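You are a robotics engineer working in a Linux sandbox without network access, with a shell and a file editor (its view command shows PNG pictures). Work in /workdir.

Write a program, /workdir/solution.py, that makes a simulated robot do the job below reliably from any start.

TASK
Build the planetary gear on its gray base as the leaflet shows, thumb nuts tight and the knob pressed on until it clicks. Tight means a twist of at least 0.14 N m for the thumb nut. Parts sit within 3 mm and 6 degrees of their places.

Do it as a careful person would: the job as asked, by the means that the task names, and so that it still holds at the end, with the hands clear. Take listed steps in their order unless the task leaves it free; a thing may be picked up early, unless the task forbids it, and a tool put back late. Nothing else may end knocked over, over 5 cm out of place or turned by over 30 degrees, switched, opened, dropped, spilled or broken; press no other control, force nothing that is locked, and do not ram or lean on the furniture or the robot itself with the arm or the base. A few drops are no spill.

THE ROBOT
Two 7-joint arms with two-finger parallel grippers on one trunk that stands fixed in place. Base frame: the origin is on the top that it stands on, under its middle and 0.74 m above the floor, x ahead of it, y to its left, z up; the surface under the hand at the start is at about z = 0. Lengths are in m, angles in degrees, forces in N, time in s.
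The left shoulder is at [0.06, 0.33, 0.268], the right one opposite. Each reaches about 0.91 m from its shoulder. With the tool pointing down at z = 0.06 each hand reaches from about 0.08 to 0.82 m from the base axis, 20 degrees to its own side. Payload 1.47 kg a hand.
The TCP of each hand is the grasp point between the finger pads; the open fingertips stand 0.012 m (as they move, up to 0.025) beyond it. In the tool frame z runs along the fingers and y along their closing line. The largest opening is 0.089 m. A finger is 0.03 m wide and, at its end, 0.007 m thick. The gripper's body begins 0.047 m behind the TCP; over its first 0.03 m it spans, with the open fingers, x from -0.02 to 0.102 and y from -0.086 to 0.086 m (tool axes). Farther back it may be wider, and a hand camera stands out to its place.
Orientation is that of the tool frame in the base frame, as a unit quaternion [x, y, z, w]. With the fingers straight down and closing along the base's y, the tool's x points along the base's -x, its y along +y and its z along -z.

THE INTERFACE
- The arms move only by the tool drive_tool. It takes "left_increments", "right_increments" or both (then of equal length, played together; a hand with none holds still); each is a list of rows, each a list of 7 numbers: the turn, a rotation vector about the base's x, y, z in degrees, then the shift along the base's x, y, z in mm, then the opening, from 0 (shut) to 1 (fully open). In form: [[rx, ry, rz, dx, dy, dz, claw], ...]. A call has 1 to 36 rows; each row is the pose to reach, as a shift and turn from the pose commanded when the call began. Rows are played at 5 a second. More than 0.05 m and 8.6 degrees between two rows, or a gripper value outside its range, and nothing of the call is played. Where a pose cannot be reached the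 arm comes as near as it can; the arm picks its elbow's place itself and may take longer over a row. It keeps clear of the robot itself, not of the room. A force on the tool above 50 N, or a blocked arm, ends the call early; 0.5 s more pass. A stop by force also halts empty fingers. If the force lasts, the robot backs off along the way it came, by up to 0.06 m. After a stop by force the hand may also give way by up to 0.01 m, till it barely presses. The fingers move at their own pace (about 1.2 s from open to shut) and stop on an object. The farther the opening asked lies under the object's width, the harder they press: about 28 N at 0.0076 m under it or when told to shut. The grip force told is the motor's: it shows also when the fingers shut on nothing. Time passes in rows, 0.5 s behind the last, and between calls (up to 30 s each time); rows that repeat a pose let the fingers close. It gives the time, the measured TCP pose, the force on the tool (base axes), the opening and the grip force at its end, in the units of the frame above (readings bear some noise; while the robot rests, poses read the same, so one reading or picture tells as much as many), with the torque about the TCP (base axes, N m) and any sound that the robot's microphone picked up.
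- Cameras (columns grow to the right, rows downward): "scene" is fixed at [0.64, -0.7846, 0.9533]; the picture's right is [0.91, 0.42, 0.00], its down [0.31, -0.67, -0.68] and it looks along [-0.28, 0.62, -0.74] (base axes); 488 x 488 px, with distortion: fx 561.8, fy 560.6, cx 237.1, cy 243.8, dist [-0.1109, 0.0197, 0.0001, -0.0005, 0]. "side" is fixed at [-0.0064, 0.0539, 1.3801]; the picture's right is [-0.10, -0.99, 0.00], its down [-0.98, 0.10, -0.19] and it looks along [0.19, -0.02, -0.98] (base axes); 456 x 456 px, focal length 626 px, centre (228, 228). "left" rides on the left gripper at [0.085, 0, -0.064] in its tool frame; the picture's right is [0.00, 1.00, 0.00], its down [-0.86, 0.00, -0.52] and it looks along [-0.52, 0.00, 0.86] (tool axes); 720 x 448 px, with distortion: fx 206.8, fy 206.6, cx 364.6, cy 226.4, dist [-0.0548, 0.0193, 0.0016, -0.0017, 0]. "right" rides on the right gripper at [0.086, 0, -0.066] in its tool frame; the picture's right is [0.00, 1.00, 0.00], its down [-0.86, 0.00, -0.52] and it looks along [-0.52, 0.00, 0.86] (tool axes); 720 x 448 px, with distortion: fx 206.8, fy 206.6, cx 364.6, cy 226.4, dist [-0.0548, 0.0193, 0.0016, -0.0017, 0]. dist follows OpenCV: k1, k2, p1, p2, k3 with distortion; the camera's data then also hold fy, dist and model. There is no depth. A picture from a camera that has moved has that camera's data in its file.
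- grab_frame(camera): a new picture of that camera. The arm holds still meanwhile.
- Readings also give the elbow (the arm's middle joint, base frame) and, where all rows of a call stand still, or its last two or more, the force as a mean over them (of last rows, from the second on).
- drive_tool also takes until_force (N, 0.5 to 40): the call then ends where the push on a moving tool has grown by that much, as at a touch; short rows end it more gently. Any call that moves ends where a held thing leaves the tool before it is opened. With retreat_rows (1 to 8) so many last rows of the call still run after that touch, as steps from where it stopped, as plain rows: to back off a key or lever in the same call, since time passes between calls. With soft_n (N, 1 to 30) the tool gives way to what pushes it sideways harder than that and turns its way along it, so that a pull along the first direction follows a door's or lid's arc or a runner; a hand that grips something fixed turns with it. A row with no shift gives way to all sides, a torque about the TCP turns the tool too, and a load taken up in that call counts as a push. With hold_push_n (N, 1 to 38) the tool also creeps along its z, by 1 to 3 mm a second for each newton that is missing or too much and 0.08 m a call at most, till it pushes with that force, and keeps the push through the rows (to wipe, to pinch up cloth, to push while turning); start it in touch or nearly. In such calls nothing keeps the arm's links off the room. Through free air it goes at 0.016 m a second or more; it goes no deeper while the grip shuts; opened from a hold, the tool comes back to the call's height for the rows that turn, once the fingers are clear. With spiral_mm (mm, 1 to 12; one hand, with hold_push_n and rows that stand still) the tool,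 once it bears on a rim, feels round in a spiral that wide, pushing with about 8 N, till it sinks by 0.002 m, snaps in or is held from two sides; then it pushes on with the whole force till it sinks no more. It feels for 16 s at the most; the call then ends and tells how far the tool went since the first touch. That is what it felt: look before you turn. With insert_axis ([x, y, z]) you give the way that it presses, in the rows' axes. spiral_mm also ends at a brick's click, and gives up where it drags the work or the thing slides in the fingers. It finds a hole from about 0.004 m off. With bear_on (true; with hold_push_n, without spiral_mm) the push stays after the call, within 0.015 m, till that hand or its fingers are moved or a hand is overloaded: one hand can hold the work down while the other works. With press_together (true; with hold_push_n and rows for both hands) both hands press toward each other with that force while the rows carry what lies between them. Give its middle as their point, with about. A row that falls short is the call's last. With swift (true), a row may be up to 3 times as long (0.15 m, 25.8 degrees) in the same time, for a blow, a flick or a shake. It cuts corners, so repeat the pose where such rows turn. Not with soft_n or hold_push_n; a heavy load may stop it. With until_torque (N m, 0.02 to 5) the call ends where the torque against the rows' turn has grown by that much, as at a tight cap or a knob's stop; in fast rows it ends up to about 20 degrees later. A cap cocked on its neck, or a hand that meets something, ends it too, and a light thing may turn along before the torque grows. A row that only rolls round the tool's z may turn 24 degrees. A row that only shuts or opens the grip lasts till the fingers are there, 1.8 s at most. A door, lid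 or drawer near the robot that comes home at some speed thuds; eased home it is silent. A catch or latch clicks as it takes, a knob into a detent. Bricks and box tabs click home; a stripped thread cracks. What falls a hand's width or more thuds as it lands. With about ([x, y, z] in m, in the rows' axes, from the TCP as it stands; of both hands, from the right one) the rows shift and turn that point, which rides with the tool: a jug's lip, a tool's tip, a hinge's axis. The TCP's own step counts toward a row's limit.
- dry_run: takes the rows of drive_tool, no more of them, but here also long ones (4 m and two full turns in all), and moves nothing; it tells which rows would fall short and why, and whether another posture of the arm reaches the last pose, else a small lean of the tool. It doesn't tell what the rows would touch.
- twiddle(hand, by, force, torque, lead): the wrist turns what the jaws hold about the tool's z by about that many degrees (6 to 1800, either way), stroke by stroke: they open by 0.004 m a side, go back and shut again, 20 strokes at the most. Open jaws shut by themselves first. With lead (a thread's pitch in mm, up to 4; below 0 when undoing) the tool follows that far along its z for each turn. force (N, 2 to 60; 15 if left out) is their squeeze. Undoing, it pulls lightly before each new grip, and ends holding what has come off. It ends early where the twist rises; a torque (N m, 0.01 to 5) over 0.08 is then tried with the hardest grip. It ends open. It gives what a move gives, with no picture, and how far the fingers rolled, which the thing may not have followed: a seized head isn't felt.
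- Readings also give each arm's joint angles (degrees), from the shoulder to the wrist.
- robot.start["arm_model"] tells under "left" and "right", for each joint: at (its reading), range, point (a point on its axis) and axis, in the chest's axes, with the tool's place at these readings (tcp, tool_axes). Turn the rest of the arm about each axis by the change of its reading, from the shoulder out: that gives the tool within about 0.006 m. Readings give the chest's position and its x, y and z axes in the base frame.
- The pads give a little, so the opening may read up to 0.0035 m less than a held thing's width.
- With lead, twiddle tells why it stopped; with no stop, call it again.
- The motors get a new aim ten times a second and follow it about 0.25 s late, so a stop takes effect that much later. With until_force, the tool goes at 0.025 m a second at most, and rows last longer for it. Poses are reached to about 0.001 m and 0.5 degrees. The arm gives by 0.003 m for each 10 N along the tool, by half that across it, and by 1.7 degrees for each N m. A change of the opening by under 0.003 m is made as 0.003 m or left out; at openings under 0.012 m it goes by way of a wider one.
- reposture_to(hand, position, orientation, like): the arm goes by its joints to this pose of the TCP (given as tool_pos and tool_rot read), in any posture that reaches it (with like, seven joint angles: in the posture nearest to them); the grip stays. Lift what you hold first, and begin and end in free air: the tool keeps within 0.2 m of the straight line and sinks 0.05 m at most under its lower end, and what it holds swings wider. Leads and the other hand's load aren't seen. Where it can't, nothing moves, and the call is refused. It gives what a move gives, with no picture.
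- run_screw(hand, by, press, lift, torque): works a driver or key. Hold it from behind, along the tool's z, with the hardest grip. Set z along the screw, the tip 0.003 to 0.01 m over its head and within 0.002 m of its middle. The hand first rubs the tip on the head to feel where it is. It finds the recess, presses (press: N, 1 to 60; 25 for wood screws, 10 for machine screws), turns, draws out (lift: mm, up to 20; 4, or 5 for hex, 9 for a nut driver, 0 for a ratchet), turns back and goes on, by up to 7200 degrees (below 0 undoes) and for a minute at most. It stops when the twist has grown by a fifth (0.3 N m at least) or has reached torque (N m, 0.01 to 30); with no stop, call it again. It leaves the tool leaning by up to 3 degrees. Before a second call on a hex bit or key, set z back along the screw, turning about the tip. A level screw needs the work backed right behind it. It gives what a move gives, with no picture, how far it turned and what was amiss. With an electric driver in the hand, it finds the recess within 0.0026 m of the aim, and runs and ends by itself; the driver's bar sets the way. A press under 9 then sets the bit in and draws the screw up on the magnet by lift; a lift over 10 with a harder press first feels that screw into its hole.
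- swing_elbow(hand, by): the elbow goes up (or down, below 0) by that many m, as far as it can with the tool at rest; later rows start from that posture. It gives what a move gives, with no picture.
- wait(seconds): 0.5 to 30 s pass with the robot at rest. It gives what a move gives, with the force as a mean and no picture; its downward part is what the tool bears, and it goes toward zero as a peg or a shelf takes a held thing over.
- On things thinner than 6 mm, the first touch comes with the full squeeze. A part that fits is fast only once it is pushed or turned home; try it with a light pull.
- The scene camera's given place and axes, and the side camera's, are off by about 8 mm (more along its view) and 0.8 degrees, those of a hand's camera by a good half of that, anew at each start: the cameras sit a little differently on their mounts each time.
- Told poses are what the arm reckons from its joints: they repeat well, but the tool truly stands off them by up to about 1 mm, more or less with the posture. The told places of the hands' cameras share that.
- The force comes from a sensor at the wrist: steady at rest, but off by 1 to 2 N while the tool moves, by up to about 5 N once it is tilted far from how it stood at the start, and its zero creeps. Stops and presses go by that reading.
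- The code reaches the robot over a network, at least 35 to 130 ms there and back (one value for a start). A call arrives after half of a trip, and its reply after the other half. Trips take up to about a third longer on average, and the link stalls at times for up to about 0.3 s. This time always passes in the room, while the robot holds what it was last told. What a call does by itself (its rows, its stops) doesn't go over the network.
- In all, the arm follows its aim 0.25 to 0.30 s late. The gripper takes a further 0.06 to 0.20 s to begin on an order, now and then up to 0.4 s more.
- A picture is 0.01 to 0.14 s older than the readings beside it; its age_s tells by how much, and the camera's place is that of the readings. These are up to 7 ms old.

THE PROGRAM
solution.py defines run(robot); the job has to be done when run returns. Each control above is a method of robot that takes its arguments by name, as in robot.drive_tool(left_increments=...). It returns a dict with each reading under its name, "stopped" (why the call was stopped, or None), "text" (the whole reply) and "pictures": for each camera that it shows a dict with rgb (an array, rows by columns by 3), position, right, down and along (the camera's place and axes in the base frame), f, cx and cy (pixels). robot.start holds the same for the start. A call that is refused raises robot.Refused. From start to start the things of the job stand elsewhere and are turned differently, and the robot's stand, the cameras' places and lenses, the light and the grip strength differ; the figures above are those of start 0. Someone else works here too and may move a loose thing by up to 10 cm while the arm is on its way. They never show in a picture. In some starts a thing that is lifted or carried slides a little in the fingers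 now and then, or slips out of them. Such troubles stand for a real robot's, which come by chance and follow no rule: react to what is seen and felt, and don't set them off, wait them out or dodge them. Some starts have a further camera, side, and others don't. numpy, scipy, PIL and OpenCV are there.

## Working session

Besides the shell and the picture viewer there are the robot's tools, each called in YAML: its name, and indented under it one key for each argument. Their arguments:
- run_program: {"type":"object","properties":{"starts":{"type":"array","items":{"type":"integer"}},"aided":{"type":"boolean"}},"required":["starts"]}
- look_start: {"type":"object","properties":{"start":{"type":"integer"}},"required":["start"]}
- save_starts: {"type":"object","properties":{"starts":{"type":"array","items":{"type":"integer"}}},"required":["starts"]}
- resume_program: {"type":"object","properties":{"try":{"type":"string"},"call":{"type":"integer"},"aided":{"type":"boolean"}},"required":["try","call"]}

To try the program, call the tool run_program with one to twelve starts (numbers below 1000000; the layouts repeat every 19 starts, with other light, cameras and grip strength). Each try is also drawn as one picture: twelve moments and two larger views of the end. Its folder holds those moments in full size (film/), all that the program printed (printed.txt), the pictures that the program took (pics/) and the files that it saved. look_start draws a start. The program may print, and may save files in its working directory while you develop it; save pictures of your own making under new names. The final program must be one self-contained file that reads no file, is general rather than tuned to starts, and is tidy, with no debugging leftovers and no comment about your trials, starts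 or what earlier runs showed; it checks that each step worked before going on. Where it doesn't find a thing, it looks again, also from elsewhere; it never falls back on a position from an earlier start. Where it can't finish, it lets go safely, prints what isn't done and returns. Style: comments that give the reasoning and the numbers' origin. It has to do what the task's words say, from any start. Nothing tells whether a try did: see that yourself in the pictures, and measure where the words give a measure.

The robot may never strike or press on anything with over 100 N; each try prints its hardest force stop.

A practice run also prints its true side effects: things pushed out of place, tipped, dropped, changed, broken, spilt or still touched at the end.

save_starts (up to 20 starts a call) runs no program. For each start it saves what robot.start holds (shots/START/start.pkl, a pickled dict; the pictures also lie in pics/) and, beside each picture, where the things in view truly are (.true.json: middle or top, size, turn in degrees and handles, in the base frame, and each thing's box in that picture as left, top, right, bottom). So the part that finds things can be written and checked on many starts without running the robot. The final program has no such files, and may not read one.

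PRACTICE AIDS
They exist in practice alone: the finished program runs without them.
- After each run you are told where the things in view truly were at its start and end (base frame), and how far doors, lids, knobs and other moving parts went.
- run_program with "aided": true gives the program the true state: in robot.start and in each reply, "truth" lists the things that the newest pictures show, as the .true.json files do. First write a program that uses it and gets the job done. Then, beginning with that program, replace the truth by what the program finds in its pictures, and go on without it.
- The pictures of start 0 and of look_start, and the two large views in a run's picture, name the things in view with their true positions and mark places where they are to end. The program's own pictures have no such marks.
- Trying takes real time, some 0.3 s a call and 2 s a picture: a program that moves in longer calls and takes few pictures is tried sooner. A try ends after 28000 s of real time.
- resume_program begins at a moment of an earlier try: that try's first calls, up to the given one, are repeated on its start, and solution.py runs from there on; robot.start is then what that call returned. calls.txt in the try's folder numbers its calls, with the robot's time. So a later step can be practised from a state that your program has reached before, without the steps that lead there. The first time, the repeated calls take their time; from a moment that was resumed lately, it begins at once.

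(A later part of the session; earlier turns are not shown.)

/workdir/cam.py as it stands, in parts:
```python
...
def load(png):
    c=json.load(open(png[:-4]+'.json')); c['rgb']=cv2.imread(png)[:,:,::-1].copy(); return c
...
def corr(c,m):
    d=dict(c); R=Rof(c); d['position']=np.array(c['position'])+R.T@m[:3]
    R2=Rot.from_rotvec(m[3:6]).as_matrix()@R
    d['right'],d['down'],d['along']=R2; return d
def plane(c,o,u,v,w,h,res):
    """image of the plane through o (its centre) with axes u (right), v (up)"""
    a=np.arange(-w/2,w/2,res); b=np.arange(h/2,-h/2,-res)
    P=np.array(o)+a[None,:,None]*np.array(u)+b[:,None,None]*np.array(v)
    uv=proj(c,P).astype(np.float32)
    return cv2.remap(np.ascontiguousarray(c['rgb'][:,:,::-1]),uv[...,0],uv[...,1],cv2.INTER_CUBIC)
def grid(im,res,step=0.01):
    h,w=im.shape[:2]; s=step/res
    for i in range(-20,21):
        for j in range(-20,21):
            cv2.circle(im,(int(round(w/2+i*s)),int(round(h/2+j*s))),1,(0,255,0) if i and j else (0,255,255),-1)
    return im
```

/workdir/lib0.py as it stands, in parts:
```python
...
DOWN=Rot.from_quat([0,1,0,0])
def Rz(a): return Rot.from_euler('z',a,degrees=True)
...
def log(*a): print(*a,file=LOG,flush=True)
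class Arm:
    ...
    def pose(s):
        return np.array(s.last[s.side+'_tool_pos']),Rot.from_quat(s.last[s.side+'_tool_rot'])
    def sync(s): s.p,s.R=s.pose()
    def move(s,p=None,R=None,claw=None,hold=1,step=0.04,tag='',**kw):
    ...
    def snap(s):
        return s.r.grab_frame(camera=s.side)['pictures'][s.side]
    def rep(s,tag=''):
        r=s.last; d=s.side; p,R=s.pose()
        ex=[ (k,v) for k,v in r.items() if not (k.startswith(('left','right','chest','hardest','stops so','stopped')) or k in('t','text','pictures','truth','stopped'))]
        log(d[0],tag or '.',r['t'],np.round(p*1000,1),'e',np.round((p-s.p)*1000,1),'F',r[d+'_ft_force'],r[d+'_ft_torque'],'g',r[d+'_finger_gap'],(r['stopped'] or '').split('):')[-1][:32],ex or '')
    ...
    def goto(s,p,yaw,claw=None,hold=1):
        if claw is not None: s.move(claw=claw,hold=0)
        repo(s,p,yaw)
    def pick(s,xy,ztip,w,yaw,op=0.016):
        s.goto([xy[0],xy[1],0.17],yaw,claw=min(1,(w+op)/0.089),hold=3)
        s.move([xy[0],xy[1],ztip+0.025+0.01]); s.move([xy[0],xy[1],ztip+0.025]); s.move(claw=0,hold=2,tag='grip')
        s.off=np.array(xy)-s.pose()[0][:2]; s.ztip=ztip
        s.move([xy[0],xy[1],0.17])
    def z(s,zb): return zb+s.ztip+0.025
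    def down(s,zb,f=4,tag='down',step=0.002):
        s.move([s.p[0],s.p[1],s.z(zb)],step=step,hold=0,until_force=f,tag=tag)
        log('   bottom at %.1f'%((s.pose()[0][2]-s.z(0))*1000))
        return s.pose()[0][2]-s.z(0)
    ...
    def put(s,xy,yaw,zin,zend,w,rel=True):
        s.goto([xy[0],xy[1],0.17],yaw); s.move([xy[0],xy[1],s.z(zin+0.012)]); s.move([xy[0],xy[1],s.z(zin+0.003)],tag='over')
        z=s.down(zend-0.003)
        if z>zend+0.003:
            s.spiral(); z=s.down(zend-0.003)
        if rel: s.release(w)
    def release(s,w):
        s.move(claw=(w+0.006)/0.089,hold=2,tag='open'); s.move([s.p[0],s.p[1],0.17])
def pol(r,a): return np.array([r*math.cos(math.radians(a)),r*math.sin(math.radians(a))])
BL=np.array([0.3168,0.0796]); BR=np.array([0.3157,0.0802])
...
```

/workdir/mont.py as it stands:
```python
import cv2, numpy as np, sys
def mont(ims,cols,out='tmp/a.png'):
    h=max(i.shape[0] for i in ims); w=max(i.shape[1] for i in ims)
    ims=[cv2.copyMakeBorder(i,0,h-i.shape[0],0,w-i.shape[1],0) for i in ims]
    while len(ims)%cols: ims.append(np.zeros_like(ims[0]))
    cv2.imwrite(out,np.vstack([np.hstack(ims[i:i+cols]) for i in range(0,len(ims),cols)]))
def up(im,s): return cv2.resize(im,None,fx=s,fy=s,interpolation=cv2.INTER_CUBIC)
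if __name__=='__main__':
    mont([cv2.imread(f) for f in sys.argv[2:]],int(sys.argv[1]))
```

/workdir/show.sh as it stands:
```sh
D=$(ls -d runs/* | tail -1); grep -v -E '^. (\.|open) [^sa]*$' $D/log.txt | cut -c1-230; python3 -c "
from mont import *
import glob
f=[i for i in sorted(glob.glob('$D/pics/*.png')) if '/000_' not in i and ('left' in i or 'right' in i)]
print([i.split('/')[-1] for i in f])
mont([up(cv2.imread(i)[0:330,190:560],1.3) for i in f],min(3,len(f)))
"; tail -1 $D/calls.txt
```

resume_program:
  try: "008_start0"
  call: 146
  aided: true

```text
start 0: the program ran to its end; ended at 349 s after 23 calls; force stops 0; side effects: none; picture: runs/015_start0/film.png
truly, at the start (base frame, m): ball bearing middle [0.327, -0.037, 0.006], turned -159.0 degrees; planet pin middle [0.391, -0.07, 0.029], turned -95.0 degrees; flanged bushing middle [0.247, -0.046, 0.01], turned -73.0 degrees; planet gear middle [0.144, -0.233, 0.01], turned -151.0 degrees; tall spacer middle [0.325, -0.09, 0.013], turned -128.0 degrees; planet pin middle [0.387, -0.11, 0.029], turned -95.0 degrees; flanged bushing middle [0.241, -0.26, 0.01], turned -6.0 degrees; planet gear middle [0.46, 0.027, 0.01], turned -9.0 degrees; tall spacer middle [0.524, -0.059, 0.013], turned 57.0 degrees; planet pin middle [0.384, -0.15, 0.029], turned -95.0 degrees; flanged bushing middle [0.477, -0.206, 0.01], turned 61.0 degrees; planet gear middle [0.232, -0.109, 0.01], turned -101.0 degrees; tall spacer middle [0.138, -0.043, 0.013], turned 138.0 degrees; sun gear middle [0.169, 0.007, 0.032], turned 80.0 degrees; ring gear middle [0.247, 0.267, 0.009], turned -85.0 degrees; carrier plate middle [0.434, 0.373, 0.009], turned -30.0 degrees
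truly, at the end (base frame, m): planet pin middle [0.348, 0.08, 0.029], turned -88.0 degrees; flanged bushing middle [0.348, 0.08, 0.028], turned -171.0 degrees; planet gear middle [0.298, 0.051, 0.032], turned 81.0 degrees; tall spacer middle [0.325, -0.09, 0.013], turned -128.0 degrees; planet pin middle [0.298, 0.109, 0.029], turned -90.0 degrees; flanged bushing middle [0.299, 0.109, 0.028], turned -155.0 degrees; planet gear middle [0.348, 0.08, 0.032], turned -108.0 degrees; tall spacer middle [0.524, -0.059, 0.013], turned 57.0 degrees; planet pin middle [0.298, 0.051, 0.029], turned -90.0 degrees; flanged bushing middle [0.298, 0.051, 0.028], turned 28.0 degrees; planet gear middle [0.299, 0.109, 0.032], turned 103.0 degrees; tall spacer middle [0.138, -0.043, 0.013], turned 138.0 degrees; sun gear middle [0.315, 0.08, 0.044], turned 78.0 degrees; ring gear middle [0.318, 0.079, 0.035], turned -120.0 degrees; carrier plate middle [0.434, 0.373, 0.009], turned -30.0 degrees; thumb nut middle [0.513, 0.203, 0.011], turned 172.0 degrees
```

```bash
cd /workdir; bash show.sh
```

```text
l grip 326.2 [281.  221.2  31.8] e [-0.2  0.4 -0.2] F [0.2, -0.2, -0.1] [-0.08, 0.12, 0.05] g 0.0175  
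l lifted 327.8 [280.7 220.7  52. ] e [-0.5 -0.1  0. ] F [0.2, -0.1, -2.8] [-0.09, -0.04, 0.0] g 0.0171  
l lifted 329.9 [281.6 221.2 140.4] e [0.4 0.4 0.4] F [0.4, -0.1, -2.4] [-0.13, -0.02, -0.01] g 0.0171  
l over 333.7 [320.8  22.  140.2] e [ 0.3 -0.5  0.2] F [0.4, 0.1, -2.8] [-0.17, 0.06, -0.01] g 0.0171  
l over 335.6 [320.7  22.4  71.8] e [ 0.2 -0.1 -0.2] F [0.6, 0.1, -2.9] [-0.16, 0.08, 0.0] g 0.0171  
l down 337.9 [320.6  22.   63.4] e [ 0.1 -0.5  3.9] F [0.6, 0.2, -2.0] [-0.14, 0.1, 0.0] g 0.0171  the force on the tool changed b 
   bottom at 31.4
['190_left.png', '192_left.png', '194_left.png', '196_left.png', '198_left.png', '203_left.png']
169 348.4 s drive_tool
```

View /workdir/tmp/a.png

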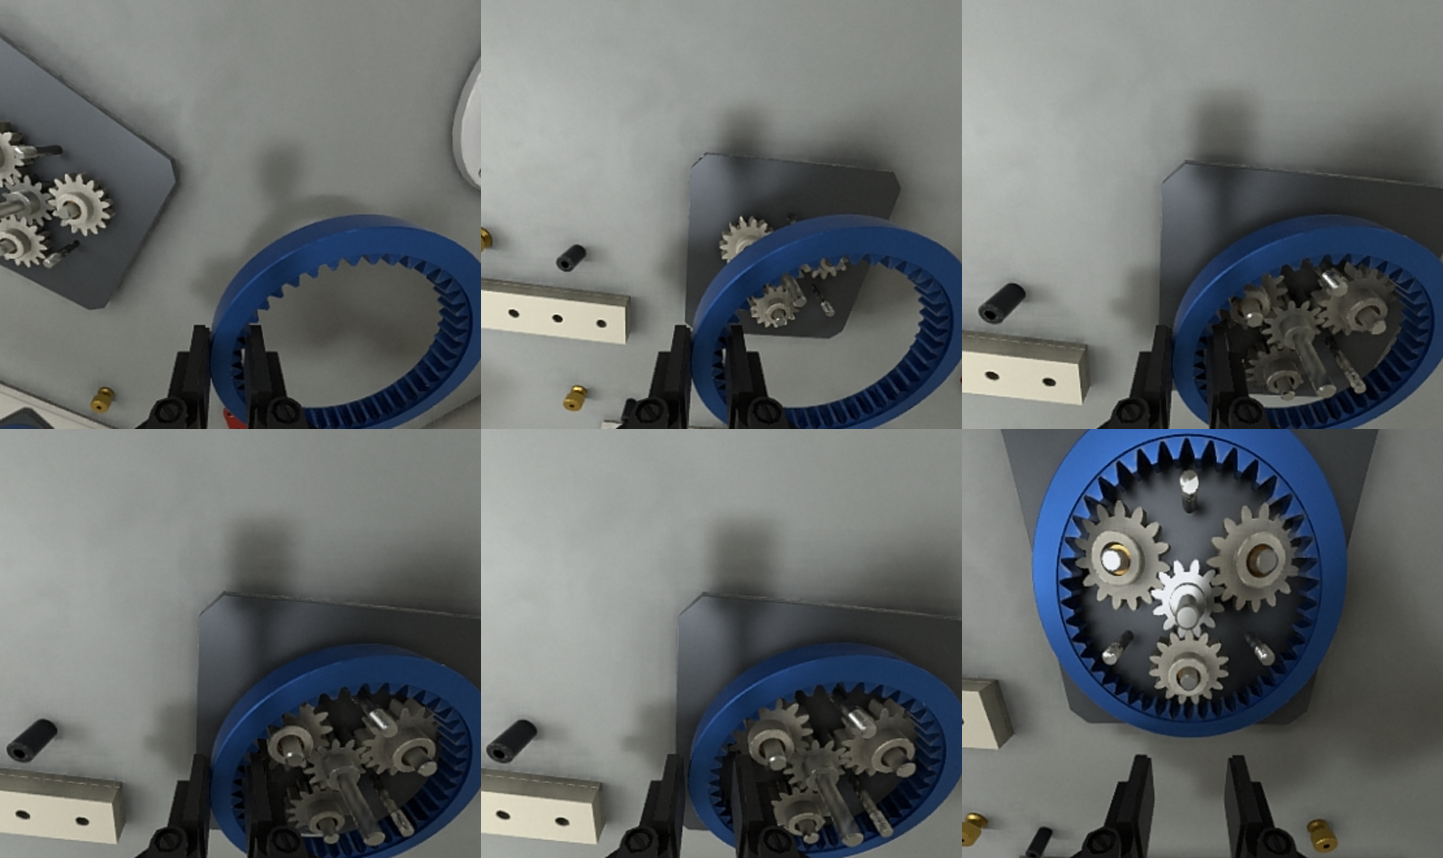

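```bash
cd /workdir; python3 -c "
import json
d=json.load(open('shots/0/pics/000_side.true.json')); print(d if isinstance(d,dict) else d[:2]); print([t for t in (d if isinstance(d,list) else d['things']) if 'ring gear' in str(t) or 'carrier' in str(t)])" | cut -c1-1500; cat runs/015_start0/calls.txt | tail -25
```

```text
{'time_s': 0.0, 'things': [{'name': 'ball bearing', 'centre': [0.327, -0.037, 0.006], 'size': [0.022, 0.022, 0.011], 'yaw': -159.0, 'tilt': 0, 'foot_top_z': [0.0, 0.011], 'box': [249, 193, 258, 203]}, {'name': 'planet pin', 'centre': [0.391, -0.07, 0.029], 'size': [0.008, 0.008, 0.046], 'yaw': -95.0, 'tilt': 0, 'foot_top_z': [0.006, 0.052]}, {'name': 'flanged bushing', 'centre': [0.247, -0.046, 0.01], 'size': [0.02, 0.019, 0.02], 'yaw': -73.0, 'tilt': 0, 'foot_top_z': [0.0, 0.02], 'box': [257, 228, 266, 237]}, {'name': 'planet gear', 'centre': [0.144, -0.233, 0.01], 'size': [0.041, 0.042, 0.02], 'yaw': -151.0, 'tilt': 0, 'foot_top_z': [0.0, 0.02], 'box': [341, 260, 360, 279]}, {'name': 'tall spacer', 'centre': [0.325, -0.09, 0.013], 'size': [0.014, 0.014, 0.026], 'yaw': -128.0, 'tilt': 0, 'foot_top_z': [0.0, 0.026], 'box': [274, 191, 281, 200]}, {'name': 'planet pin', 'centre': [0.387, -0.11, 0.029], 'size': [0.008, 0.008, 0.046], 'yaw': -95.0, 'tilt': 0, 'foot_top_z': [0.006, 0.052]}, {'name': 'flanged bushing', 'centre': [0.241, -0.26, 0.01], 'size': [0.02, 0.019, 0.02], 'yaw': -6.0, 'tilt': 0, 'foot_top_z': [0.0, 0.02], 'box': [352, 222, 361, 231]}, {'name': 'planet gear', 'centre': [0.46, 0.027, 0.01], 'size': [0.041, 0.042, 0.02], 'yaw': -9.0, 'tilt': 0, 'foot_top_z': [0.0, 0.02], 'box': [210, 135, 229, 154]}, {'name': 'tall spacer', 'centre': [0.524, -0.059, 0.013], 'size': [0.014, 0.014, 0.026], 'yaw': 57.0, 'tilt': 0, 'foot_top_z': [0.0, 0.026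], 'box': [251, 109, 257,
[{'name': 'ring gear', 'centre': [0.247, 0.267, 0.009], 'size': [0.131, 0.132, 0.018], 'yaw': -85.0, 'tilt': 0, 'foot_top_z': [0.0, 0.018], 'box': [90, 216, 151, 276]}, {'name': 'carrier plate', 'centre': [0.434, 0.373, 0.009], 'size': [0.089, 0.092, 0.017], 'yaw': -30.0, 'tilt': 0, 'foot_top_z': [0.0, 0.017], 'box': [63, 148, 89, 180]}]
145 313.1 s drive_tool
146 314.5 s drive_tool
147 315.9 s drive_tool
148 317.4 s drive_tool
149 318.6 s drive_tool
150 322.7 s reposture_to
151 324.3 s drive_tool
152 326.2 s drive_tool
153 327.8 s drive_tool
154 329.9 s drive_tool
155 330.0 s grab_frame
156 333.7 s drive_tool
157 333.8 s grab_frame
158 335.6 s drive_tool
159 335.8 s grab_frame
160 337.9 s drive_tool
161 338.0 s grab_frame
162 339.7 s drive_tool
163 339.8 s grab_frame
164 341.9 s drive_tool
165 343.1 s drive_tool
166 345.0 s reposture_to
167 347.1 s drive_tool
168 347.2 s grab_frame
169 348.4 s drive_tool
```

```bash
cd /workdir; cat >> lib0.py <<'E'
def truth(robot,cam):
    return robot.grab_frame(camera=cam).get('truth',[])
def find(T,name): return [t for t in T if t['name']==name]
def tl(T,*names):
    log('     T',' | '.join('%s %s y%d t%d z%s'%(t['name'].split()[0][:4],[round(v*1000) for v in t['centre']],t['yaw'],t['tilt'],[round(v*1000) for v in t['foot_top_z']]) for n in names for t in find(T,n)))
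B0=np.array([0.315,0.080])
E
cp lib0.py solution.py; cat >> solution.py <<'E'
def run(robot):
    L=Arm(robot,'left'); L.claw=0; L.ztip=0.007
    def align(dx,dy,da):
        for it in range(2):
            T=truth(robot,'left'); r=find(T,'ring gear')[0]
            ph=np.mean([(p['yaw']+2)%24-2 for p in find(T,'planet gear')])*15/42
            d=(ph+da-r['yaw']+4.286)%8.571-4.286
            c=np.array(r['centre'][:2]); p,R=L.pose()
            xy=B0+[dx,dy]+Rz(d).apply([*(p[:2]-c),0])[:2]
            L.move([*xy,L.z(0.038)],Rz(d)*L.R)
        tl(truth(robot,'left'),'ring gear','planet gear')
    for dx,dy,da in ((0,0,0),(0,0,1.5),(0,0,-1.5),(0.001,0,0),(-0.001,0,0),(0,0,3),(0,0.001,0),(0.002,0,0),(0,0,4.3),(0,0,0)):
        log('== ',dx,dy,da)
        align(dx,dy,da)
        L.down(0.0275,f=3); tl(truth(robot,'left'),'ring gear','planet gear')
        L.move([L.p[0],L.p[1],L.z(0.038)],step=0.005)
    L.down(0.0275,f=3)
    L.move(claw=0.0235/0.089,hold=3,tag='open'); tl(truth(robot,'left'),'ring gear','planet gear')
    L.move([L.p[0],L.p[1],0.15],step=0.015)
E
```

```text
(no output)
```

resume_program:
  try: "015_start0"
  call: 158
  aided: true

```text
start 0: the program ran to its end; ended at 401 s after 84 calls; force stops 0; side effects: none; picture: runs/016_start0/film.png
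truly, at the start (base frame, m): ball bearing middle [0.327, -0.037, 0.006], turned -159.0 degrees; planet pin middle [0.391, -0.07, 0.029], turned -95.0 degrees; flanged bushing middle [0.247, -0.046, 0.01], turned -73.0 degrees; planet gear middle [0.144, -0.233, 0.01], turned -151.0 degrees; tall spacer middle [0.325, -0.09, 0.013], turned -128.0 degrees; planet pin middle [0.387, -0.11, 0.029], turned -95.0 degrees; flanged bushing middle [0.241, -0.26, 0.01], turned -6.0 degrees; planet gear middle [0.46, 0.027, 0.01], turned -9.0 degrees; tall spacer middle [0.524, -0.059, 0.013], turned 57.0 degrees; planet pin middle [0.384, -0.15, 0.029], turned -95.0 degrees; flanged bushing middle [0.477, -0.206, 0.01], turned 61.0 degrees; planet gear middle [0.232, -0.109, 0.01], turned -101.0 degrees; tall spacer middle [0.138, -0.043, 0.013], turned 138.0 degrees; sun gear middle [0.169, 0.007, 0.032], turned 80.0 degrees; ring gear middle [0.247, 0.267, 0.009], turned -85.0 degrees; carrier plate middle [0.434, 0.373, 0.009], turned -30.0 degrees
truly, at the end (base frame, m): planet pin middle [0.348, 0.08, 0.029], turned -87.0 degrees; planet gear middle [0.298, 0.051, 0.032], turned 80.0 degrees; tall spacer middle [0.325, -0.09, 0.013], turned -128.0 degrees; planet pin middle [0.298, 0.109, 0.029], turned -92.0 degrees; planet gear middle [0.348, 0.08, 0.032], turned -111.0 degrees; tall spacer middle [0.524, -0.059, 0.013], turned 57.0 degrees; planet pin middle [0.298, 0.051, 0.029], turned -90.0 degrees; planet gear middle [0.299, 0.109, 0.032], turned 103.0 degrees; tall spacer middle [0.138, -0.043, 0.013], turned 138.0 degrees; sun gear middle [0.315, 0.08, 0.044], turned 79.0 degrees; ring gear middle [0.315, 0.08, 0.027], turned -118.0 degrees; carrier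 plate middle [0.434, 0.373, 0.009], turned -30.0 degrees; thumb nut middle [0.513, 0.203, 0.011], turned 172.0 degrees; thumb nut middle [0.51, -0.122, 0.011], turned 18.0 degrees; thumb nut middle [0.317, -0.173, 0.011], turned 45.0 degrees; hand knob middle [0.371, -0.283, 0.011], turned 173.0 degrees
```

```bash
cd /workdir; D=$(ls -d runs/* | tail -1); grep -v -E '^. (\.|open) [^sa]*$' $D/log.txt | cut -c1-190
```

```text
==  0 0 0
     T ring [315, 80, 46] y-116 t1 z[35, 57] | plan [298, 51, 32] y82 t0 z[22, 42] | plan [349, 80, 32] y-107 t0 z[22, 42] | plan [298, 110, 32] y104 t0 z[22, 42]
l down 340.0 [319.4  22.2  60. ] e [-0.6  0.4  0.5] F [0.5, 0.0, -2.5] [-0.14, 0.06, 0.0] g 0.0171  
   bottom at 28.0
     T ring [315, 80, 36] y-116 t1 z[25, 47] | plan [298, 51, 32] y82 t0 z[22, 42] | plan [349, 80, 32] y-107 t0 z[22, 42] | plan [298, 110, 32] y105 t0 z[22, 42]
==  0 0 1.5
     T ring [315, 80, 46] y-115 t1 z[35, 57] | plan [298, 51, 32] y82 t0 z[22, 42] | plan [349, 80, 32] y-107 t0 z[22, 42] | plan [298, 110, 32] y105 t0 z[22, 42]
l down 345.9 [321.4  22.2  58.6] e [ 0.1 -0.2 -0.9] F [0.8, -0.1, -2.4] [-0.14, 0.09, 0.01] g 0.0171  
   bottom at 26.6
     T ring [315, 80, 35] y-115 t1 z[24, 46] | plan [299, 51, 32] y83 t0 z[22, 42] | plan [349, 80, 32] y-107 t0 z[22, 42] | plan [298, 109, 32] y108 t0 z[22, 42]
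==  0 0 -1.5
     T ring [314, 80, 46] y-117 t1 z[35, 58] | plan [299, 51, 32] y83 t0 z[22, 42] | plan [349, 80, 32] y-107 t0 z[22, 42] | plan [298, 109, 32] y108 t0 z[22, 42]
l down 351.9 [319.1  21.   60.3] e [ 0.2 -0.7  0.8] F [0.3, -0.1, -2.6] [-0.13, 0.04, -0.01] g 0.0171  
   bottom at 28.3
     T ring [314, 79, 36] y-117 t1 z[25, 48] | plan [299, 51, 32] y83 t0 z[22, 42] | plan [349, 80, 32] y-107 t0 z[22, 42] | plan [298, 109, 32] y107 t0 z[22, 42]
==  0.001 0 0
     T ring [316, 80, 46] y-116 t2 z[34, 58] | plan [299, 51, 32] y83 t0 z[22, 42] | plan [349, 80, 32] y-107 t0 z[22, 42] | plan [298, 109, 32] y107 t0 z[22, 42]
l down 357.6 [321.8  22.8  59.2] e [-0.1  0.3 -0.3] F [0.6, -0.3, -2.5] [-0.09, 0.07, 0.0] g 0.0171  
   bottom at 27.2
     T ring [316, 81, 35] y-116 t2 z[24, 47] | plan [299, 51, 32] y83 t0 z[22, 42] | plan [349, 80, 32] y-107 t0 z[22, 42] | plan [298, 109, 32] y103 t0 z[22, 42]
==  -0.001 0 0
     T ring [313, 80, 46] y-117 t1 z[35, 57] | plan [299, 51, 32] y83 t0 z[22, 42] | plan [349, 80, 32] y-107 t0 z[22, 42] | plan [298, 109, 32] y103 t0 z[22, 42]
l down 363.6 [319.3  22.2  59. ] e [ 0.5  0.2 -0.5] F [0.5, -0.2, -2.9] [-0.11, 0.07, 0.0] g 0.0171  
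   bottom at 27.0
     T ring [314, 80, 35] y-117 t1 z[24, 46] | plan [299, 51, 32] y83 t0 z[22, 42] | plan [348, 80, 32] y-108 t0 z[22, 42] | plan [298, 109, 32] y106 t0 z[22, 42]
==  0 0 3
     T ring [314, 80, 46] y-113 t1 z[35, 58] | plan [299, 51, 32] y83 t0 z[22, 42] | plan [348, 80, 32] y-108 t0 z[22, 42] | plan [298, 109, 32] y106 t0 z[22, 42]
l down 369.6 [322.8  22.1  60.3] e [-0.9 -0.4  0.8] F [0.1, 0.3, -1.2] [0.02, 0.13, 0.03] g 0.0171  
   bottom at 28.3
     T ring [314, 80, 37] y-113 t1 z[27, 47] | plan [299, 51, 32] y83 t0 z[22, 42] | plan [348, 80, 32] y-108 t0 z[22, 42] | plan [298, 110, 33] y106 t5 z[21, 45]
==  0 0.001 0
     T ring [315, 81, 46] y-116 t1 z[35, 57] | plan [299, 51, 32] y83 t0 z[22, 42] | plan [348, 80, 32] y-108 t0 z[22, 42] | plan [298, 109, 32] y106 t0 z[22, 42]
l down 375.4 [321.4  23.2  58.7] e [ 0.7 -0.3 -0.8] F [0.7, -0.2, -2.7] [-0.11, 0.09, 0.01] g 0.0171  
   bottom at 26.7
     T ring [316, 81, 35] y-116 t1 z[24, 46] | plan [299, 51, 32] y83 t0 z[22, 42] | plan [348, 80, 32] y-108 t0 z[22, 42] | plan [298, 109, 32] y105 t0 z[22, 42]
==  0.002 0 0
     T ring [317, 81, 47] y-117 t2 z[35, 58] | plan [299, 51, 32] y83 t0 z[22, 42] | plan [348, 80, 32] y-108 t0 z[22, 42] | plan [298, 109, 32] y105 t0 z[22, 42]
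l down 381.4 [322.4  22.4  60.5] e [0.1 0.3 1. ] F [0.3, -0.1, -1.6] [-0.04, 0.13, 0.03] g 0.0171  
   bottom at 28.5
     T ring [317, 80, 37] y-117 t1 z[26, 48] | plan [299, 52, 32] y82 t0 z[22, 42] | plan [348, 80, 32] y-108 t0 z[22, 42] | plan [298, 110, 33] y103 t5 z[21, 45]
==  0 0 4.3
     T ring [315, 80, 46] y-121 t2 z[34, 57] | plan [299, 52, 32] y82 t0 z[22, 42] | plan [348, 80, 32] y-108 t0 z[22, 42] | plan [299, 109, 32] y102 t0 z[22, 42]
l down 387.5 [314.8  22.   60.2] e [-0.6  0.1  0.7] F [0.3, -0.2, -2.2] [-0.12, 0.07, 0.01] g 0.0171  the force on the tool changed b 
   bottom at 28.2
     T ring [314, 80, 36] y-121 t2 z[24, 48] | plan [299, 51, 32] y83 t0 z[22, 42] | plan [349, 80, 32] y-107 t1 z[22, 43] | plan [299, 109, 32] y99 t0 z[22, 42]
==  0 0 0
     T ring [316, 80, 46] y-117 t2 z[35, 57] | plan [299, 51, 32] y83 t0 z[22, 42] | plan [348, 80, 32] y-107 t0 z[22, 42] | plan [299, 109, 32] y99 t0 z[22, 42]
l down 393.3 [320.9  22.8  59.2] e [ 0.6  0.3 -0.3] F [0.6, -0.3, -2.5] [-0.1, 0.07, 0.0] g 0.0167  
   bottom at 27.2
     T ring [316, 81, 36] y-117 t2 z[24, 47] | plan [299, 51, 32] y83 t0 z[22, 42] | plan [348, 80, 32] y-107 t0 z[22, 42] | plan [299, 109, 32] y100 t0 z[22, 42]
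l down 396.7 [320.7  22.4  59.9] e [-0.2 -0.4  0.4] F [1.0, -0.1, -2.7] [-0.11, 0.14, -0.01] g 0.0167  
   bottom at 27.9
     T ring [315, 80, 27] y-118 t0 z[18, 36] | plan [298, 51, 32] y80 t0 z[22, 42] | plan [348, 80, 32] y-111 t0 z[22, 42] | plan [299, 109, 32] y103 t0 z[22, 42]
```

```bash
cd /workdir; tail -2 runs/016_start0/calls.txt; cp lib0.py solution.py; cat >> solution.py <<'E'
def run(robot):
    L=Arm(robot,'left'); R=Arm(robot,'right')
    L.goto([0.438+0.085,0.376,0.15],0,claw=0.6); L.move([0.438+0.085,0.376,0.05]); L.snap(); L.move([0.438+0.085,0.376,0.2])
    o=BR-B0
    for xy,a in (((0.325,-0.09),60),((0.524,-0.059),180),((0.138,-0.043),300)):
        R.pick(np.array(xy)+o,0.016,0.014,90 if xy[0]<0.33 and xy[0]>0.2 and 0 else 0)
        R.put(BR+pol(0.0383,a),0,0.060,0.0235,0.014)
        tl(truth(robot,'right'),'tall spacer')
    for xy in ((0.371,-0.283),(0.317,-0.173)):
        R.goto([xy[0]+0.085,xy[1],0.15],0,claw=0.6); R.move([xy[0]+0.085,xy[1],0.05]); R.snap(); R.move([xy[0]+0.085,xy[1],0.15])
    R.goto([0.45,-0.25,0.3],0)
E
```

```text
241 398.5 s grab_frame
242 400.8 s drive_tool
```

resume_program:
  try: "016_start0"
  call: 242
  aided: true

```text
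start 0: the program ran to its end; ended at 494 s after 55 calls; force stops 0; side effects: none; picture: runs/017_start0/film.png
truly, at the start (base frame, m): ball bearing middle [0.327, -0.037, 0.006], turned -159.0 degrees; planet pin middle [0.391, -0.07, 0.029], turned -95.0 degrees; flanged bushing middle [0.247, -0.046, 0.01], turned -73.0 degrees; planet gear middle [0.144, -0.233, 0.01], turned -151.0 degrees; tall spacer middle [0.325, -0.09, 0.013], turned -128.0 degrees; planet pin middle [0.387, -0.11, 0.029], turned -95.0 degrees; flanged bushing middle [0.241, -0.26, 0.01], turned -6.0 degrees; planet gear middle [0.46, 0.027, 0.01], turned -9.0 degrees; tall spacer middle [0.524, -0.059, 0.013], turned 57.0 degrees; planet pin middle [0.384, -0.15, 0.029], turned -95.0 degrees; flanged bushing middle [0.477, -0.206, 0.01], turned 61.0 degrees; planet gear middle [0.232, -0.109, 0.01], turned -101.0 degrees; tall spacer middle [0.138, -0.043, 0.013], turned 138.0 degrees; sun gear middle [0.169, 0.007, 0.032], turned 80.0 degrees; ring gear middle [0.247, 0.267, 0.009], turned -85.0 degrees; carrier plate middle [0.434, 0.373, 0.009], turned -30.0 degrees
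truly, at the end (base frame, m): planet pin middle [0.348, 0.08, 0.029], turned -87.0 degrees; planet gear middle [0.298, 0.051, 0.032], turned 80.0 degrees; tall spacer middle [0.334, 0.113, 0.031], turned -121.0 degrees; planet pin middle [0.298, 0.109, 0.029], turned -92.0 degrees; planet gear middle [0.348, 0.08, 0.032], turned -111.0 degrees; tall spacer middle [0.277, 0.08, 0.031], turned 72.0 degrees; planet pin middle [0.298, 0.051, 0.029], turned -90.0 degrees; planet gear middle [0.299, 0.109, 0.032], turned 103.0 degrees; tall spacer middle [0.334, 0.047, 0.031], turned 164.0 degrees; sun gear middle [0.315, 0.08, 0.044], turned 79.0 degrees; ring gear middle [0.315, 0.08, 0.027], turned -118.0 degrees; carrier plate middle [0.434, 0.373, 0.009], turned -30.0 degrees; thumb nut middle [0.513, 0.203, 0.011], turned 172.0 degrees; thumb nut middle [0.51, -0.122, 0.011], turned 18.0 degrees; thumb nut middle [0.317, -0.173, 0.011], turned 45.0 degrees; hand knob middle [0.371, -0.283, 0.011], turned 173.0 degrees
```

```bash
cd /workdir; bash show.sh
```

```text
r grip 419.0 [325.6 -89.5  41.2] e [-0.1  0.3  0.2] F [0.1, 0.3, 0.0] [-0.07, 0.01, 0.01] g 0.0141  
r over 424.8 [334.5 113.8 104.3] e [-0.3  0.4  0.3] F [0.2, 0.2, -0.4] [-0.04, 0.03, 0.01] g 0.0141  
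r down 429.9 [335.  113.2  61.7] e [ 0.2 -0.2  0.2] F [0.4, 0.4, -0.2] [-0.06, 0.05, 0.01] g 0.0141  
   bottom at 20.7
     T tall [334, 113, 31] y-121 t0 z[18, 44] | tall [524, -59, 13] y57 t0 z[0, 26] | tall [138, -43, 13] y138 t0 z[0, 26]
r grip 441.5 [524.3 -58.5  40.8] e [-0.4  0.3 -0.2] F [0.1, 0.3, -0.3] [-0.06, 0.01, 0.01] g 0.0137  
r over 448.5 [277.   80.6 104.5] e [-0.4  0.4  0.5] F [0.1, 0.3, -0.3] [-0.05, 0.01, 0.01] g 0.0137  
r down 453.5 [277.5  80.2  61.8] e [0.1 0.  0.3] F [0.1, 0.4, -0.3] [-0.07, 0.0, 0.01] g 0.0133  
   bottom at 20.8
     T tall [334, 113, 31] y-121 t0 z[18, 44] | tall [277, 80, 31] y72 t0 z[18, 44] | tall [138, -43, 13] y138 t0 z[0, 26]
r grip 464.0 [139.1 -42.9  40.8] e [ 0.4 -0.1 -0.2] F [0.1, 0.4, -0.2] [-0.06, 0.01, 0.01] g 0.0141  
r over 470.4 [334.3  46.9 104.2] e [-0.5 -0.1  0.2] F [-0.1, 0.4, -0.3] [-0.09, -0.03, 0.0] g 0.0141  
r down 475.4 [335.2  46.7  64.8] e [ 0.4 -0.3  3.3] F [2.6, 1.8, -1.2] [-0.05, -0.07, 0.01] g 0.0141  the force on the tool changed b 
   bottom at 23.8
     T tall [334, 113, 31] y-121 t0 z[18, 44] | tall [277, 80, 31] y72 t0 z[18, 44] | tall [334, 47, 31] y164 t0 z[18, 44]
['287_left.png', '302_right.png', '316_right.png', '330_right.png', '335_right.png', '340_right.png']
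297 493.5 s reposture_to
```

View /workdir/tmp/a.png

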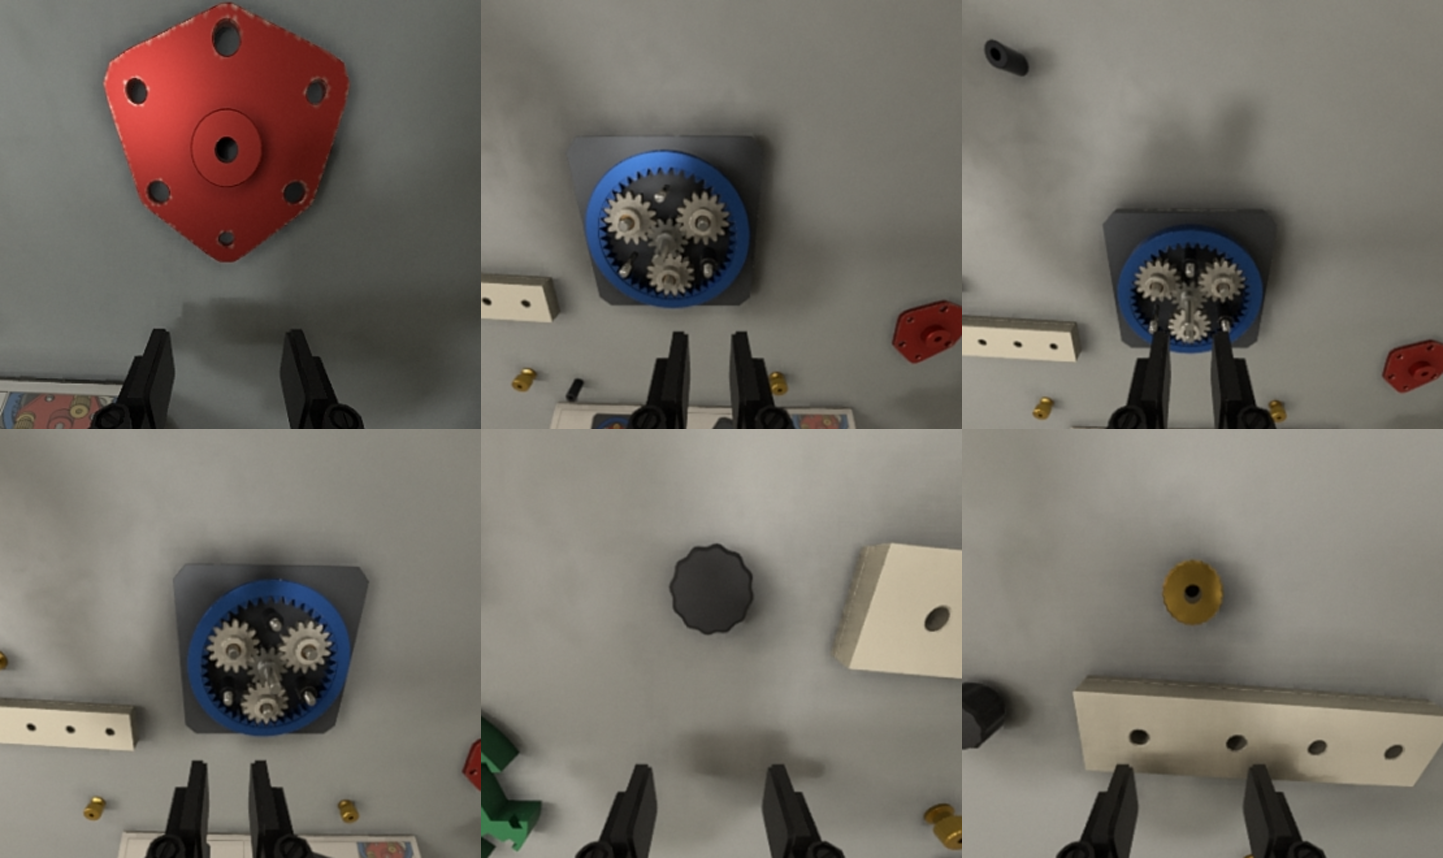

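```bash
cd /workdir; python3 -c "
from cam import *; from mont import *
x=np.load('tmp/cal_left.npy')
c=corr(load('runs/017_start0/pics/287_left.png'),x)
a=plane(c,[0.438,0.376,0.006],[1,0,0],[0,1,0],0.12,0.12,0.0002)
red=(a[:,:,2].astype(int)-a[:,:,1]>35).astype(np.uint8)
n,l,st,ce=cv2.connectedComponentsWithStats(1-red)
P=[]
for s,q in zip(st[1:],ce[1:]):
  if 300<s[4]<5000: P.append([438+(q[0]-300)*.2,376-(q[1]-300)*.2]); print(np.round(P[-1],2),round(2*np.sqrt(s[4]/np.pi)*.2,2))
P=np.array(P); m=P.mean(0); print(m)
for p in P: print(np.round(np.hypot(*(p-m)),2),np.round(np.degrees(np.arctan2(*(p-m)[::-1])),1))
cv2.imwrite('tmp/a.png',grid(a,0.0002))
"
```

```text
[418.08 408.19] 7.33
[453.87 404.68] 9.6
[403.6  375.32] 9.05
[437.91 375.35] 8.9
[475.18 375.23] 7.21
[454.33 346.17] 8.95
[418.46 342.4 ] 6.85
[437.34650753 375.33497473]
38.09 120.4
33.68 60.6
33.75 -180.0
0.57 1.6
37.83 -0.2
33.75 -59.8
37.96 -119.8
```

View /workdir/tmp/a.png

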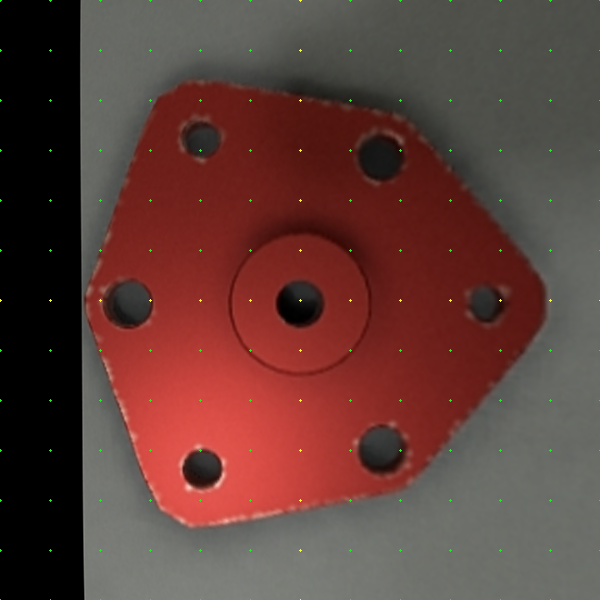

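```bash
cd /workdir; cp lib0.py solution.py; cat >> solution.py <<'E'
def run(robot):
    L=Arm(robot,'left')
    L.pick(np.array([0.43725,0.37533]),0.008,0.026,30); L.snap()
    L.goto([*BL,0.17],-30.2); L.snap()
    L.move([*BL,L.z(0.080)],tag='over'); L.snap()
    for dx,dy,da in ((0,0,0),(0,0,1),(0,0,-1),(0,0,2),(0,0,-2),(0.001,0,0),(-0.001,0,0),(0,0.001,0),(0,-0.001,0),(0,0,0)):
        log('== ',dx,dy,da)
        L.move([*(BL+[dx,dy]),L.z(0.080)],Rz(-30.2+da)*DOWN)
        tl(truth(robot,'left'),'carrier plate')
        L.down(0.042,f=4); tl(truth(robot,'left'),'carrier plate','sun gear')
        L.move([L.p[0],L.p[1],L.z(0.080)],step=0.005)
    L.down(0.042,f=4); L.snap()
    L.release(0.026);tl(truth(robot,'left'),'carrier plate','sun gear')
    L.goto([0.45,0.3,0.25],0)
E
```

```text
(no output)
```

resume_program:
  try: "017_start0"
  call: 297
  aided: true

```text
start 0: the program ran to its end; ended at 593 s after 67 calls; force stops 0; side effects: none; picture: runs/018_start0/film.png
truly, at the start (base frame, m): ball bearing middle [0.327, -0.037, 0.006], turned -159.0 degrees; planet pin middle [0.391, -0.07, 0.029], turned -95.0 degrees; flanged bushing middle [0.247, -0.046, 0.01], turned -73.0 degrees; planet gear middle [0.144, -0.233, 0.01], turned -151.0 degrees; tall spacer middle [0.325, -0.09, 0.013], turned -128.0 degrees; planet pin middle [0.387, -0.11, 0.029], turned -95.0 degrees; flanged bushing middle [0.241, -0.26, 0.01], turned -6.0 degrees; planet gear middle [0.46, 0.027, 0.01], turned -9.0 degrees; tall spacer middle [0.524, -0.059, 0.013], turned 57.0 degrees; planet pin middle [0.384, -0.15, 0.029], turned -95.0 degrees; flanged bushing middle [0.477, -0.206, 0.01], turned 61.0 degrees; planet gear middle [0.232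, -0.109, 0.01], turned -101.0 degrees; tall spacer middle [0.138, -0.043, 0.013], turned 138.0 degrees; sun gear middle [0.169, 0.007, 0.032], turned 80.0 degrees; ring gear middle [0.247, 0.267, 0.009], turned -85.0 degrees; carrier plate middle [0.434, 0.373, 0.009], turned -30.0 degrees
truly, at the end (base frame, m): planet pin middle [0.349, 0.08, 0.029], turned -87.0 degrees; planet gear middle [0.298, 0.051, 0.032], turned 80.0 degrees; tall spacer middle [0.334, 0.113, 0.031], turned -121.0 degrees; planet pin middle [0.298, 0.109, 0.029], turned -92.0 degrees; planet gear middle [0.348, 0.08, 0.032], turned -112.0 degrees; tall spacer middle [0.277, 0.08, 0.031], turned 72.0 degrees; planet pin middle [0.298, 0.051, 0.029], turned -90.0 degrees; planet gear middle [0.299, 0.11, 0.032], turned 104.0 degrees; tall spacer middle [0.334, 0.047, 0.031], turned 164.0 degrees; sun gear middle [0.315, 0.08, 0.044], turned 78.0 degrees; ring gear middle [0.315, 0.08, 0.027], turned -118.0 degrees; carrier plate middle [0.312, 0.08, 0.053], turned -90.0 degrees; thumb nut middle [0.513, 0.203, 0.011], turned 172.0 degrees; thumb nut middle [0.51, -0.122, 0.011], turned 18.0 degrees; thumb nut middle [0.317, -0.173, 0.011], turned 45.0 degrees; hand knob middle [0.371, -0.283, 0.011], turned 173.0 degrees
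```

```bash
cd /workdir; D=$(ls -d runs/* | tail -1); grep -v -E '^. (\.|open) [^sa]*$' $D/log.txt | cut -c1-150; tail -1 $D/calls.txt
```

```text
l grip 506.6 [437.3 375.4  33.2] e [0.  0.1 0.2] F [0.1, -0.4, 0.4] [0.14, 0.12, 0.01] g 0.0258  
l over 511.6 [316.6  79.4 113.1] e [-0.2 -0.2  0.1] F [0.4, -0.5, -1.2] [0.09, 0.06, 0.01] g 0.0258  
==  0 0 0
     T carr [312, 81, 88] y-90 t0 z[80, 97]
l down 517.6 [316.8  79.2  77.1] e [ 0.  -0.4  2.1] F [-0.1, -0.3, 0.1] [0.03, 0.04, 0.0] g 0.0258  the force on the tool changed b 
   bottom at 44.1
     T carr [312, 80, 53] y-90 t0 z[44, 61] | sun [315, 80, 44] y79 t0 z[12, 76]
==  0 0 1
     T carr [312, 81, 88] y-89 t0 z[79, 96]
l down 525.0 [316.   79.8  87.7] e [-0.8  0.2 12.7] F [0.2, -1.0, -1.6] [0.07, 0.11, 0.0] g 0.0258  the force on the tool changed b 
   bottom at 54.7
     T carr [312, 81, 63] y-90 t4 z[51, 76] | sun [315, 80, 44] y79 t1 z[12, 77]
==  0 0 -1
     T carr [313, 81, 89] y-92 t4 z[76, 103]
l down 531.9 [317.2  80.   90.3] e [ 0.4  0.4 15.3] F [0.3, -0.8, -1.4] [0.09, 0.06, 0.0] g 0.0258  the force on the tool changed b 
   bottom at 57.3
     T carr [313, 81, 66] y-91 t0 z[57, 75] | sun [316, 80, 44] y78 t1 z[12, 76]
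==  0 0 2
     T carr [313, 81, 89] y-88 t1 z[79, 98]
l down 538.5 [316.8  79.3  89.2] e [ 0.  -0.3 14.2] F [0.5, -0.5, -1.3] [0.05, 0.09, 0.0] g 0.0258  the force on the tool changed b 
   bottom at 56.2
     T carr [312, 81, 65] y-89 t0 z[56, 74] | sun [315, 80, 44] y78 t0 z[12, 76]
==  0 0 -2
     T carr [312, 81, 88] y-92 t1 z[79, 97]
l down 545.1 [316.7  79.1  89.1] e [-0.1 -0.5 14.1] F [0.8, -0.5, -1.0] [0.02, 0.04, 0.01] g 0.0258  the force on the tool changed b 
   bottom at 56.1
     T carr [312, 81, 65] y-91 t2 z[54, 76] | sun [315, 80, 44] y78 t0 z[12, 76]
==  0.001 0 0
     T carr [313, 81, 89] y-90 t2 z[79, 99]
l down 551.8 [317.9  80.   89.2] e [ 0.1  0.4 14.2] F [-0.7, -0.6, 0.1] [0.02, 0.09, -0.03] g 0.0258  the force on the tool changed b 
   bottom at 56.2
     T carr [313, 81, 65] y-90 t0 z[56, 74] | sun [316, 81, 44] y78 t2 z[12, 77]
==  -0.001 0 0
     T carr [312, 81, 89] y-90 t1 z[80, 98]
l down 559.6 [316.3  79.2  76.6] e [ 0.5 -0.4  1.6] F [0.2, -0.8, 0.7] [0.05, 0.06, 0.0] g 0.0258  the force on the tool changed b 
   bottom at 43.6
     T carr [312, 81, 53] y-90 t0 z[44, 61] | sun [315, 80, 44] y78 t0 z[12, 76]
==  0 0.001 0
     T carr [312, 83, 89] y-90 t0 z[81, 98]
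l down 566.8 [316.7  81.3  89.7] e [-0.1  0.7 14.7] F [0.4, -0.6, 0.1] [0.06, 0.07, 0.0] g 0.0258  the force on the tool changed b 
   bottom at 56.7
     T carr [312, 83, 65] y-90 t0 z[57, 74] | sun [315, 82, 44] y78 t2 z[12, 77]
==  0 -0.001 0
     T carr [312, 80, 89] y-90 t0 z[80, 97]
l down 574.6 [316.7  78.5  76.7] e [-0.1 -0.1  1.7] F [0.6, -0.6, -0.5] [0.08, 0.01, -0.01] g 0.0258  the force on the tool changed b 
   bottom at 43.7
     T carr [312, 80, 53] y-90 t0 z[44, 61] | sun [315, 80, 44] y78 t0 z[12, 76]
==  0 0 0
     T carr [312, 81, 88] y-90 t1 z[79, 97]
l down 582.0 [316.3  79.4  88.3] e [-0.5 -0.2 13.3] F [0.3, -0.1, -1.1] [0.01, 0.04, 0.0] g 0.0258  the force on the tool changed b 
   bottom at 55.3
     T carr [312, 81, 64] y-90 t0 z[55, 73] | sun [315, 80, 44] y78 t0 z[12, 76]
l down 587.6 [316.5  79.4  87.7] e [ 0.2  0.  12.7] F [0.0, -1.5, -1.2] [0.05, 0.1, 0.0] g 0.0258  the force on the tool changed b 
   bottom at 54.7
     T carr [312, 80, 53] y-90 t0 z[44, 61] | sun [315, 80, 44] y78 t0 z[12, 76]
364 593.3 s reposture_to
```

```bash
cd /workdir; cp lib0.py solution.py; cat >> solution.py <<'E'
def run(robot):
    R=Arm(robot,'right')
    o=BR-B0
    R.pick(np.array([0.317,-0.173])+o,0.013,0.020,0); R.snap()
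    R.put(BR+pol(0.038,300),0,0.058,0.050,0.020,rel=False) if 0 else None
    xy=BR+pol(0.038,300)
    R.goto([*xy,0.17],0); R.move([*xy,R.z(0.070)]); R.move([*xy,R.z(0.061)],tag='over'); R.snap()
    R.down(0.048,f=3); R.snap()
    for k in range(4):
        R.last=robot.twiddle(hand='right',by=720,lead=1,torque=0.2,force=15); R.sync(); R.rep('twiddle'); log(R.last['text'][-700:]); R.snap()
        if R.last['stopped']: break
    R.claw=R.last['right_finger_gap']/0.089
    R.move([*xy,0.15]); R.snap()
E
```

```text
(no output)
```

resume_program:
  try: "018_start0"
  call: 364
  aided: true

```text
start 0: the program ran to its end; ended at 764 s after 23 calls; force stops 0; side effects: none; picture: runs/019_start0/film.png
truly, at the start (base frame, m): ball bearing middle [0.327, -0.037, 0.006], turned -159.0 degrees; planet pin middle [0.391, -0.07, 0.029], turned -95.0 degrees; flanged bushing middle [0.247, -0.046, 0.01], turned -73.0 degrees; planet gear middle [0.144, -0.233, 0.01], turned -151.0 degrees; tall spacer middle [0.325, -0.09, 0.013], turned -128.0 degrees; planet pin middle [0.387, -0.11, 0.029], turned -95.0 degrees; flanged bushing middle [0.241, -0.26, 0.01], turned -6.0 degrees; planet gear middle [0.46, 0.027, 0.01], turned -9.0 degrees; tall spacer middle [0.524, -0.059, 0.013], turned 57.0 degrees; planet pin middle [0.384, -0.15, 0.029], turned -95.0 degrees; flanged bushing middle [0.477, -0.206, 0.01], turned 61.0 degrees; planet gear middle [0.232, -0.109, 0.01], turned -101.0 degrees; tall spacer middle [0.138, -0.043, 0.013], turned 138.0 degrees; sun gear middle [0.169, 0.007, 0.032], turned 80.0 degrees; ring gear middle [0.247, 0.267, 0.009], turned -85.0 degrees; carrier plate middle [0.434, 0.373, 0.009], turned -30.0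 degrees
truly, at the end (base frame, m): planet pin middle [0.348, 0.08, 0.029], turned -87.0 degrees; planet gear middle [0.298, 0.051, 0.032], turned 80.0 degrees; tall spacer middle [0.334, 0.113, 0.031], turned -122.0 degrees; planet pin middle [0.298, 0.109, 0.029], turned -92.0 degrees; planet gear middle [0.348, 0.08, 0.032], turned -112.0 degrees; tall spacer middle [0.277, 0.08, 0.031], turned 72.0 degrees; planet pin middle [0.298, 0.051, 0.029], turned -90.0 degrees; planet gear middle [0.299, 0.11, 0.032], turned 104.0 degrees; tall spacer middle [0.334, 0.047, 0.031], turned 164.0 degrees; sun gear middle [0.315, 0.08, 0.044], turned 78.0 degrees; ring gear middle [0.315, 0.08, 0.027], turned -118.0 degrees; carrier plate middle [0.312, 0.08, 0.052], turned -90.0 degrees; thumb nut middle [0.513, 0.203, 0.011], turned 172.0 degrees; thumb nut middle [0.51, -0.122, 0.011], turned 18.0 degrees; thumb nut middle [0.334, 0.047, 0.061], turned 36.0 degrees; hand knob middle [0.371, -0.283, 0.011], turned 173.0 degrees
```

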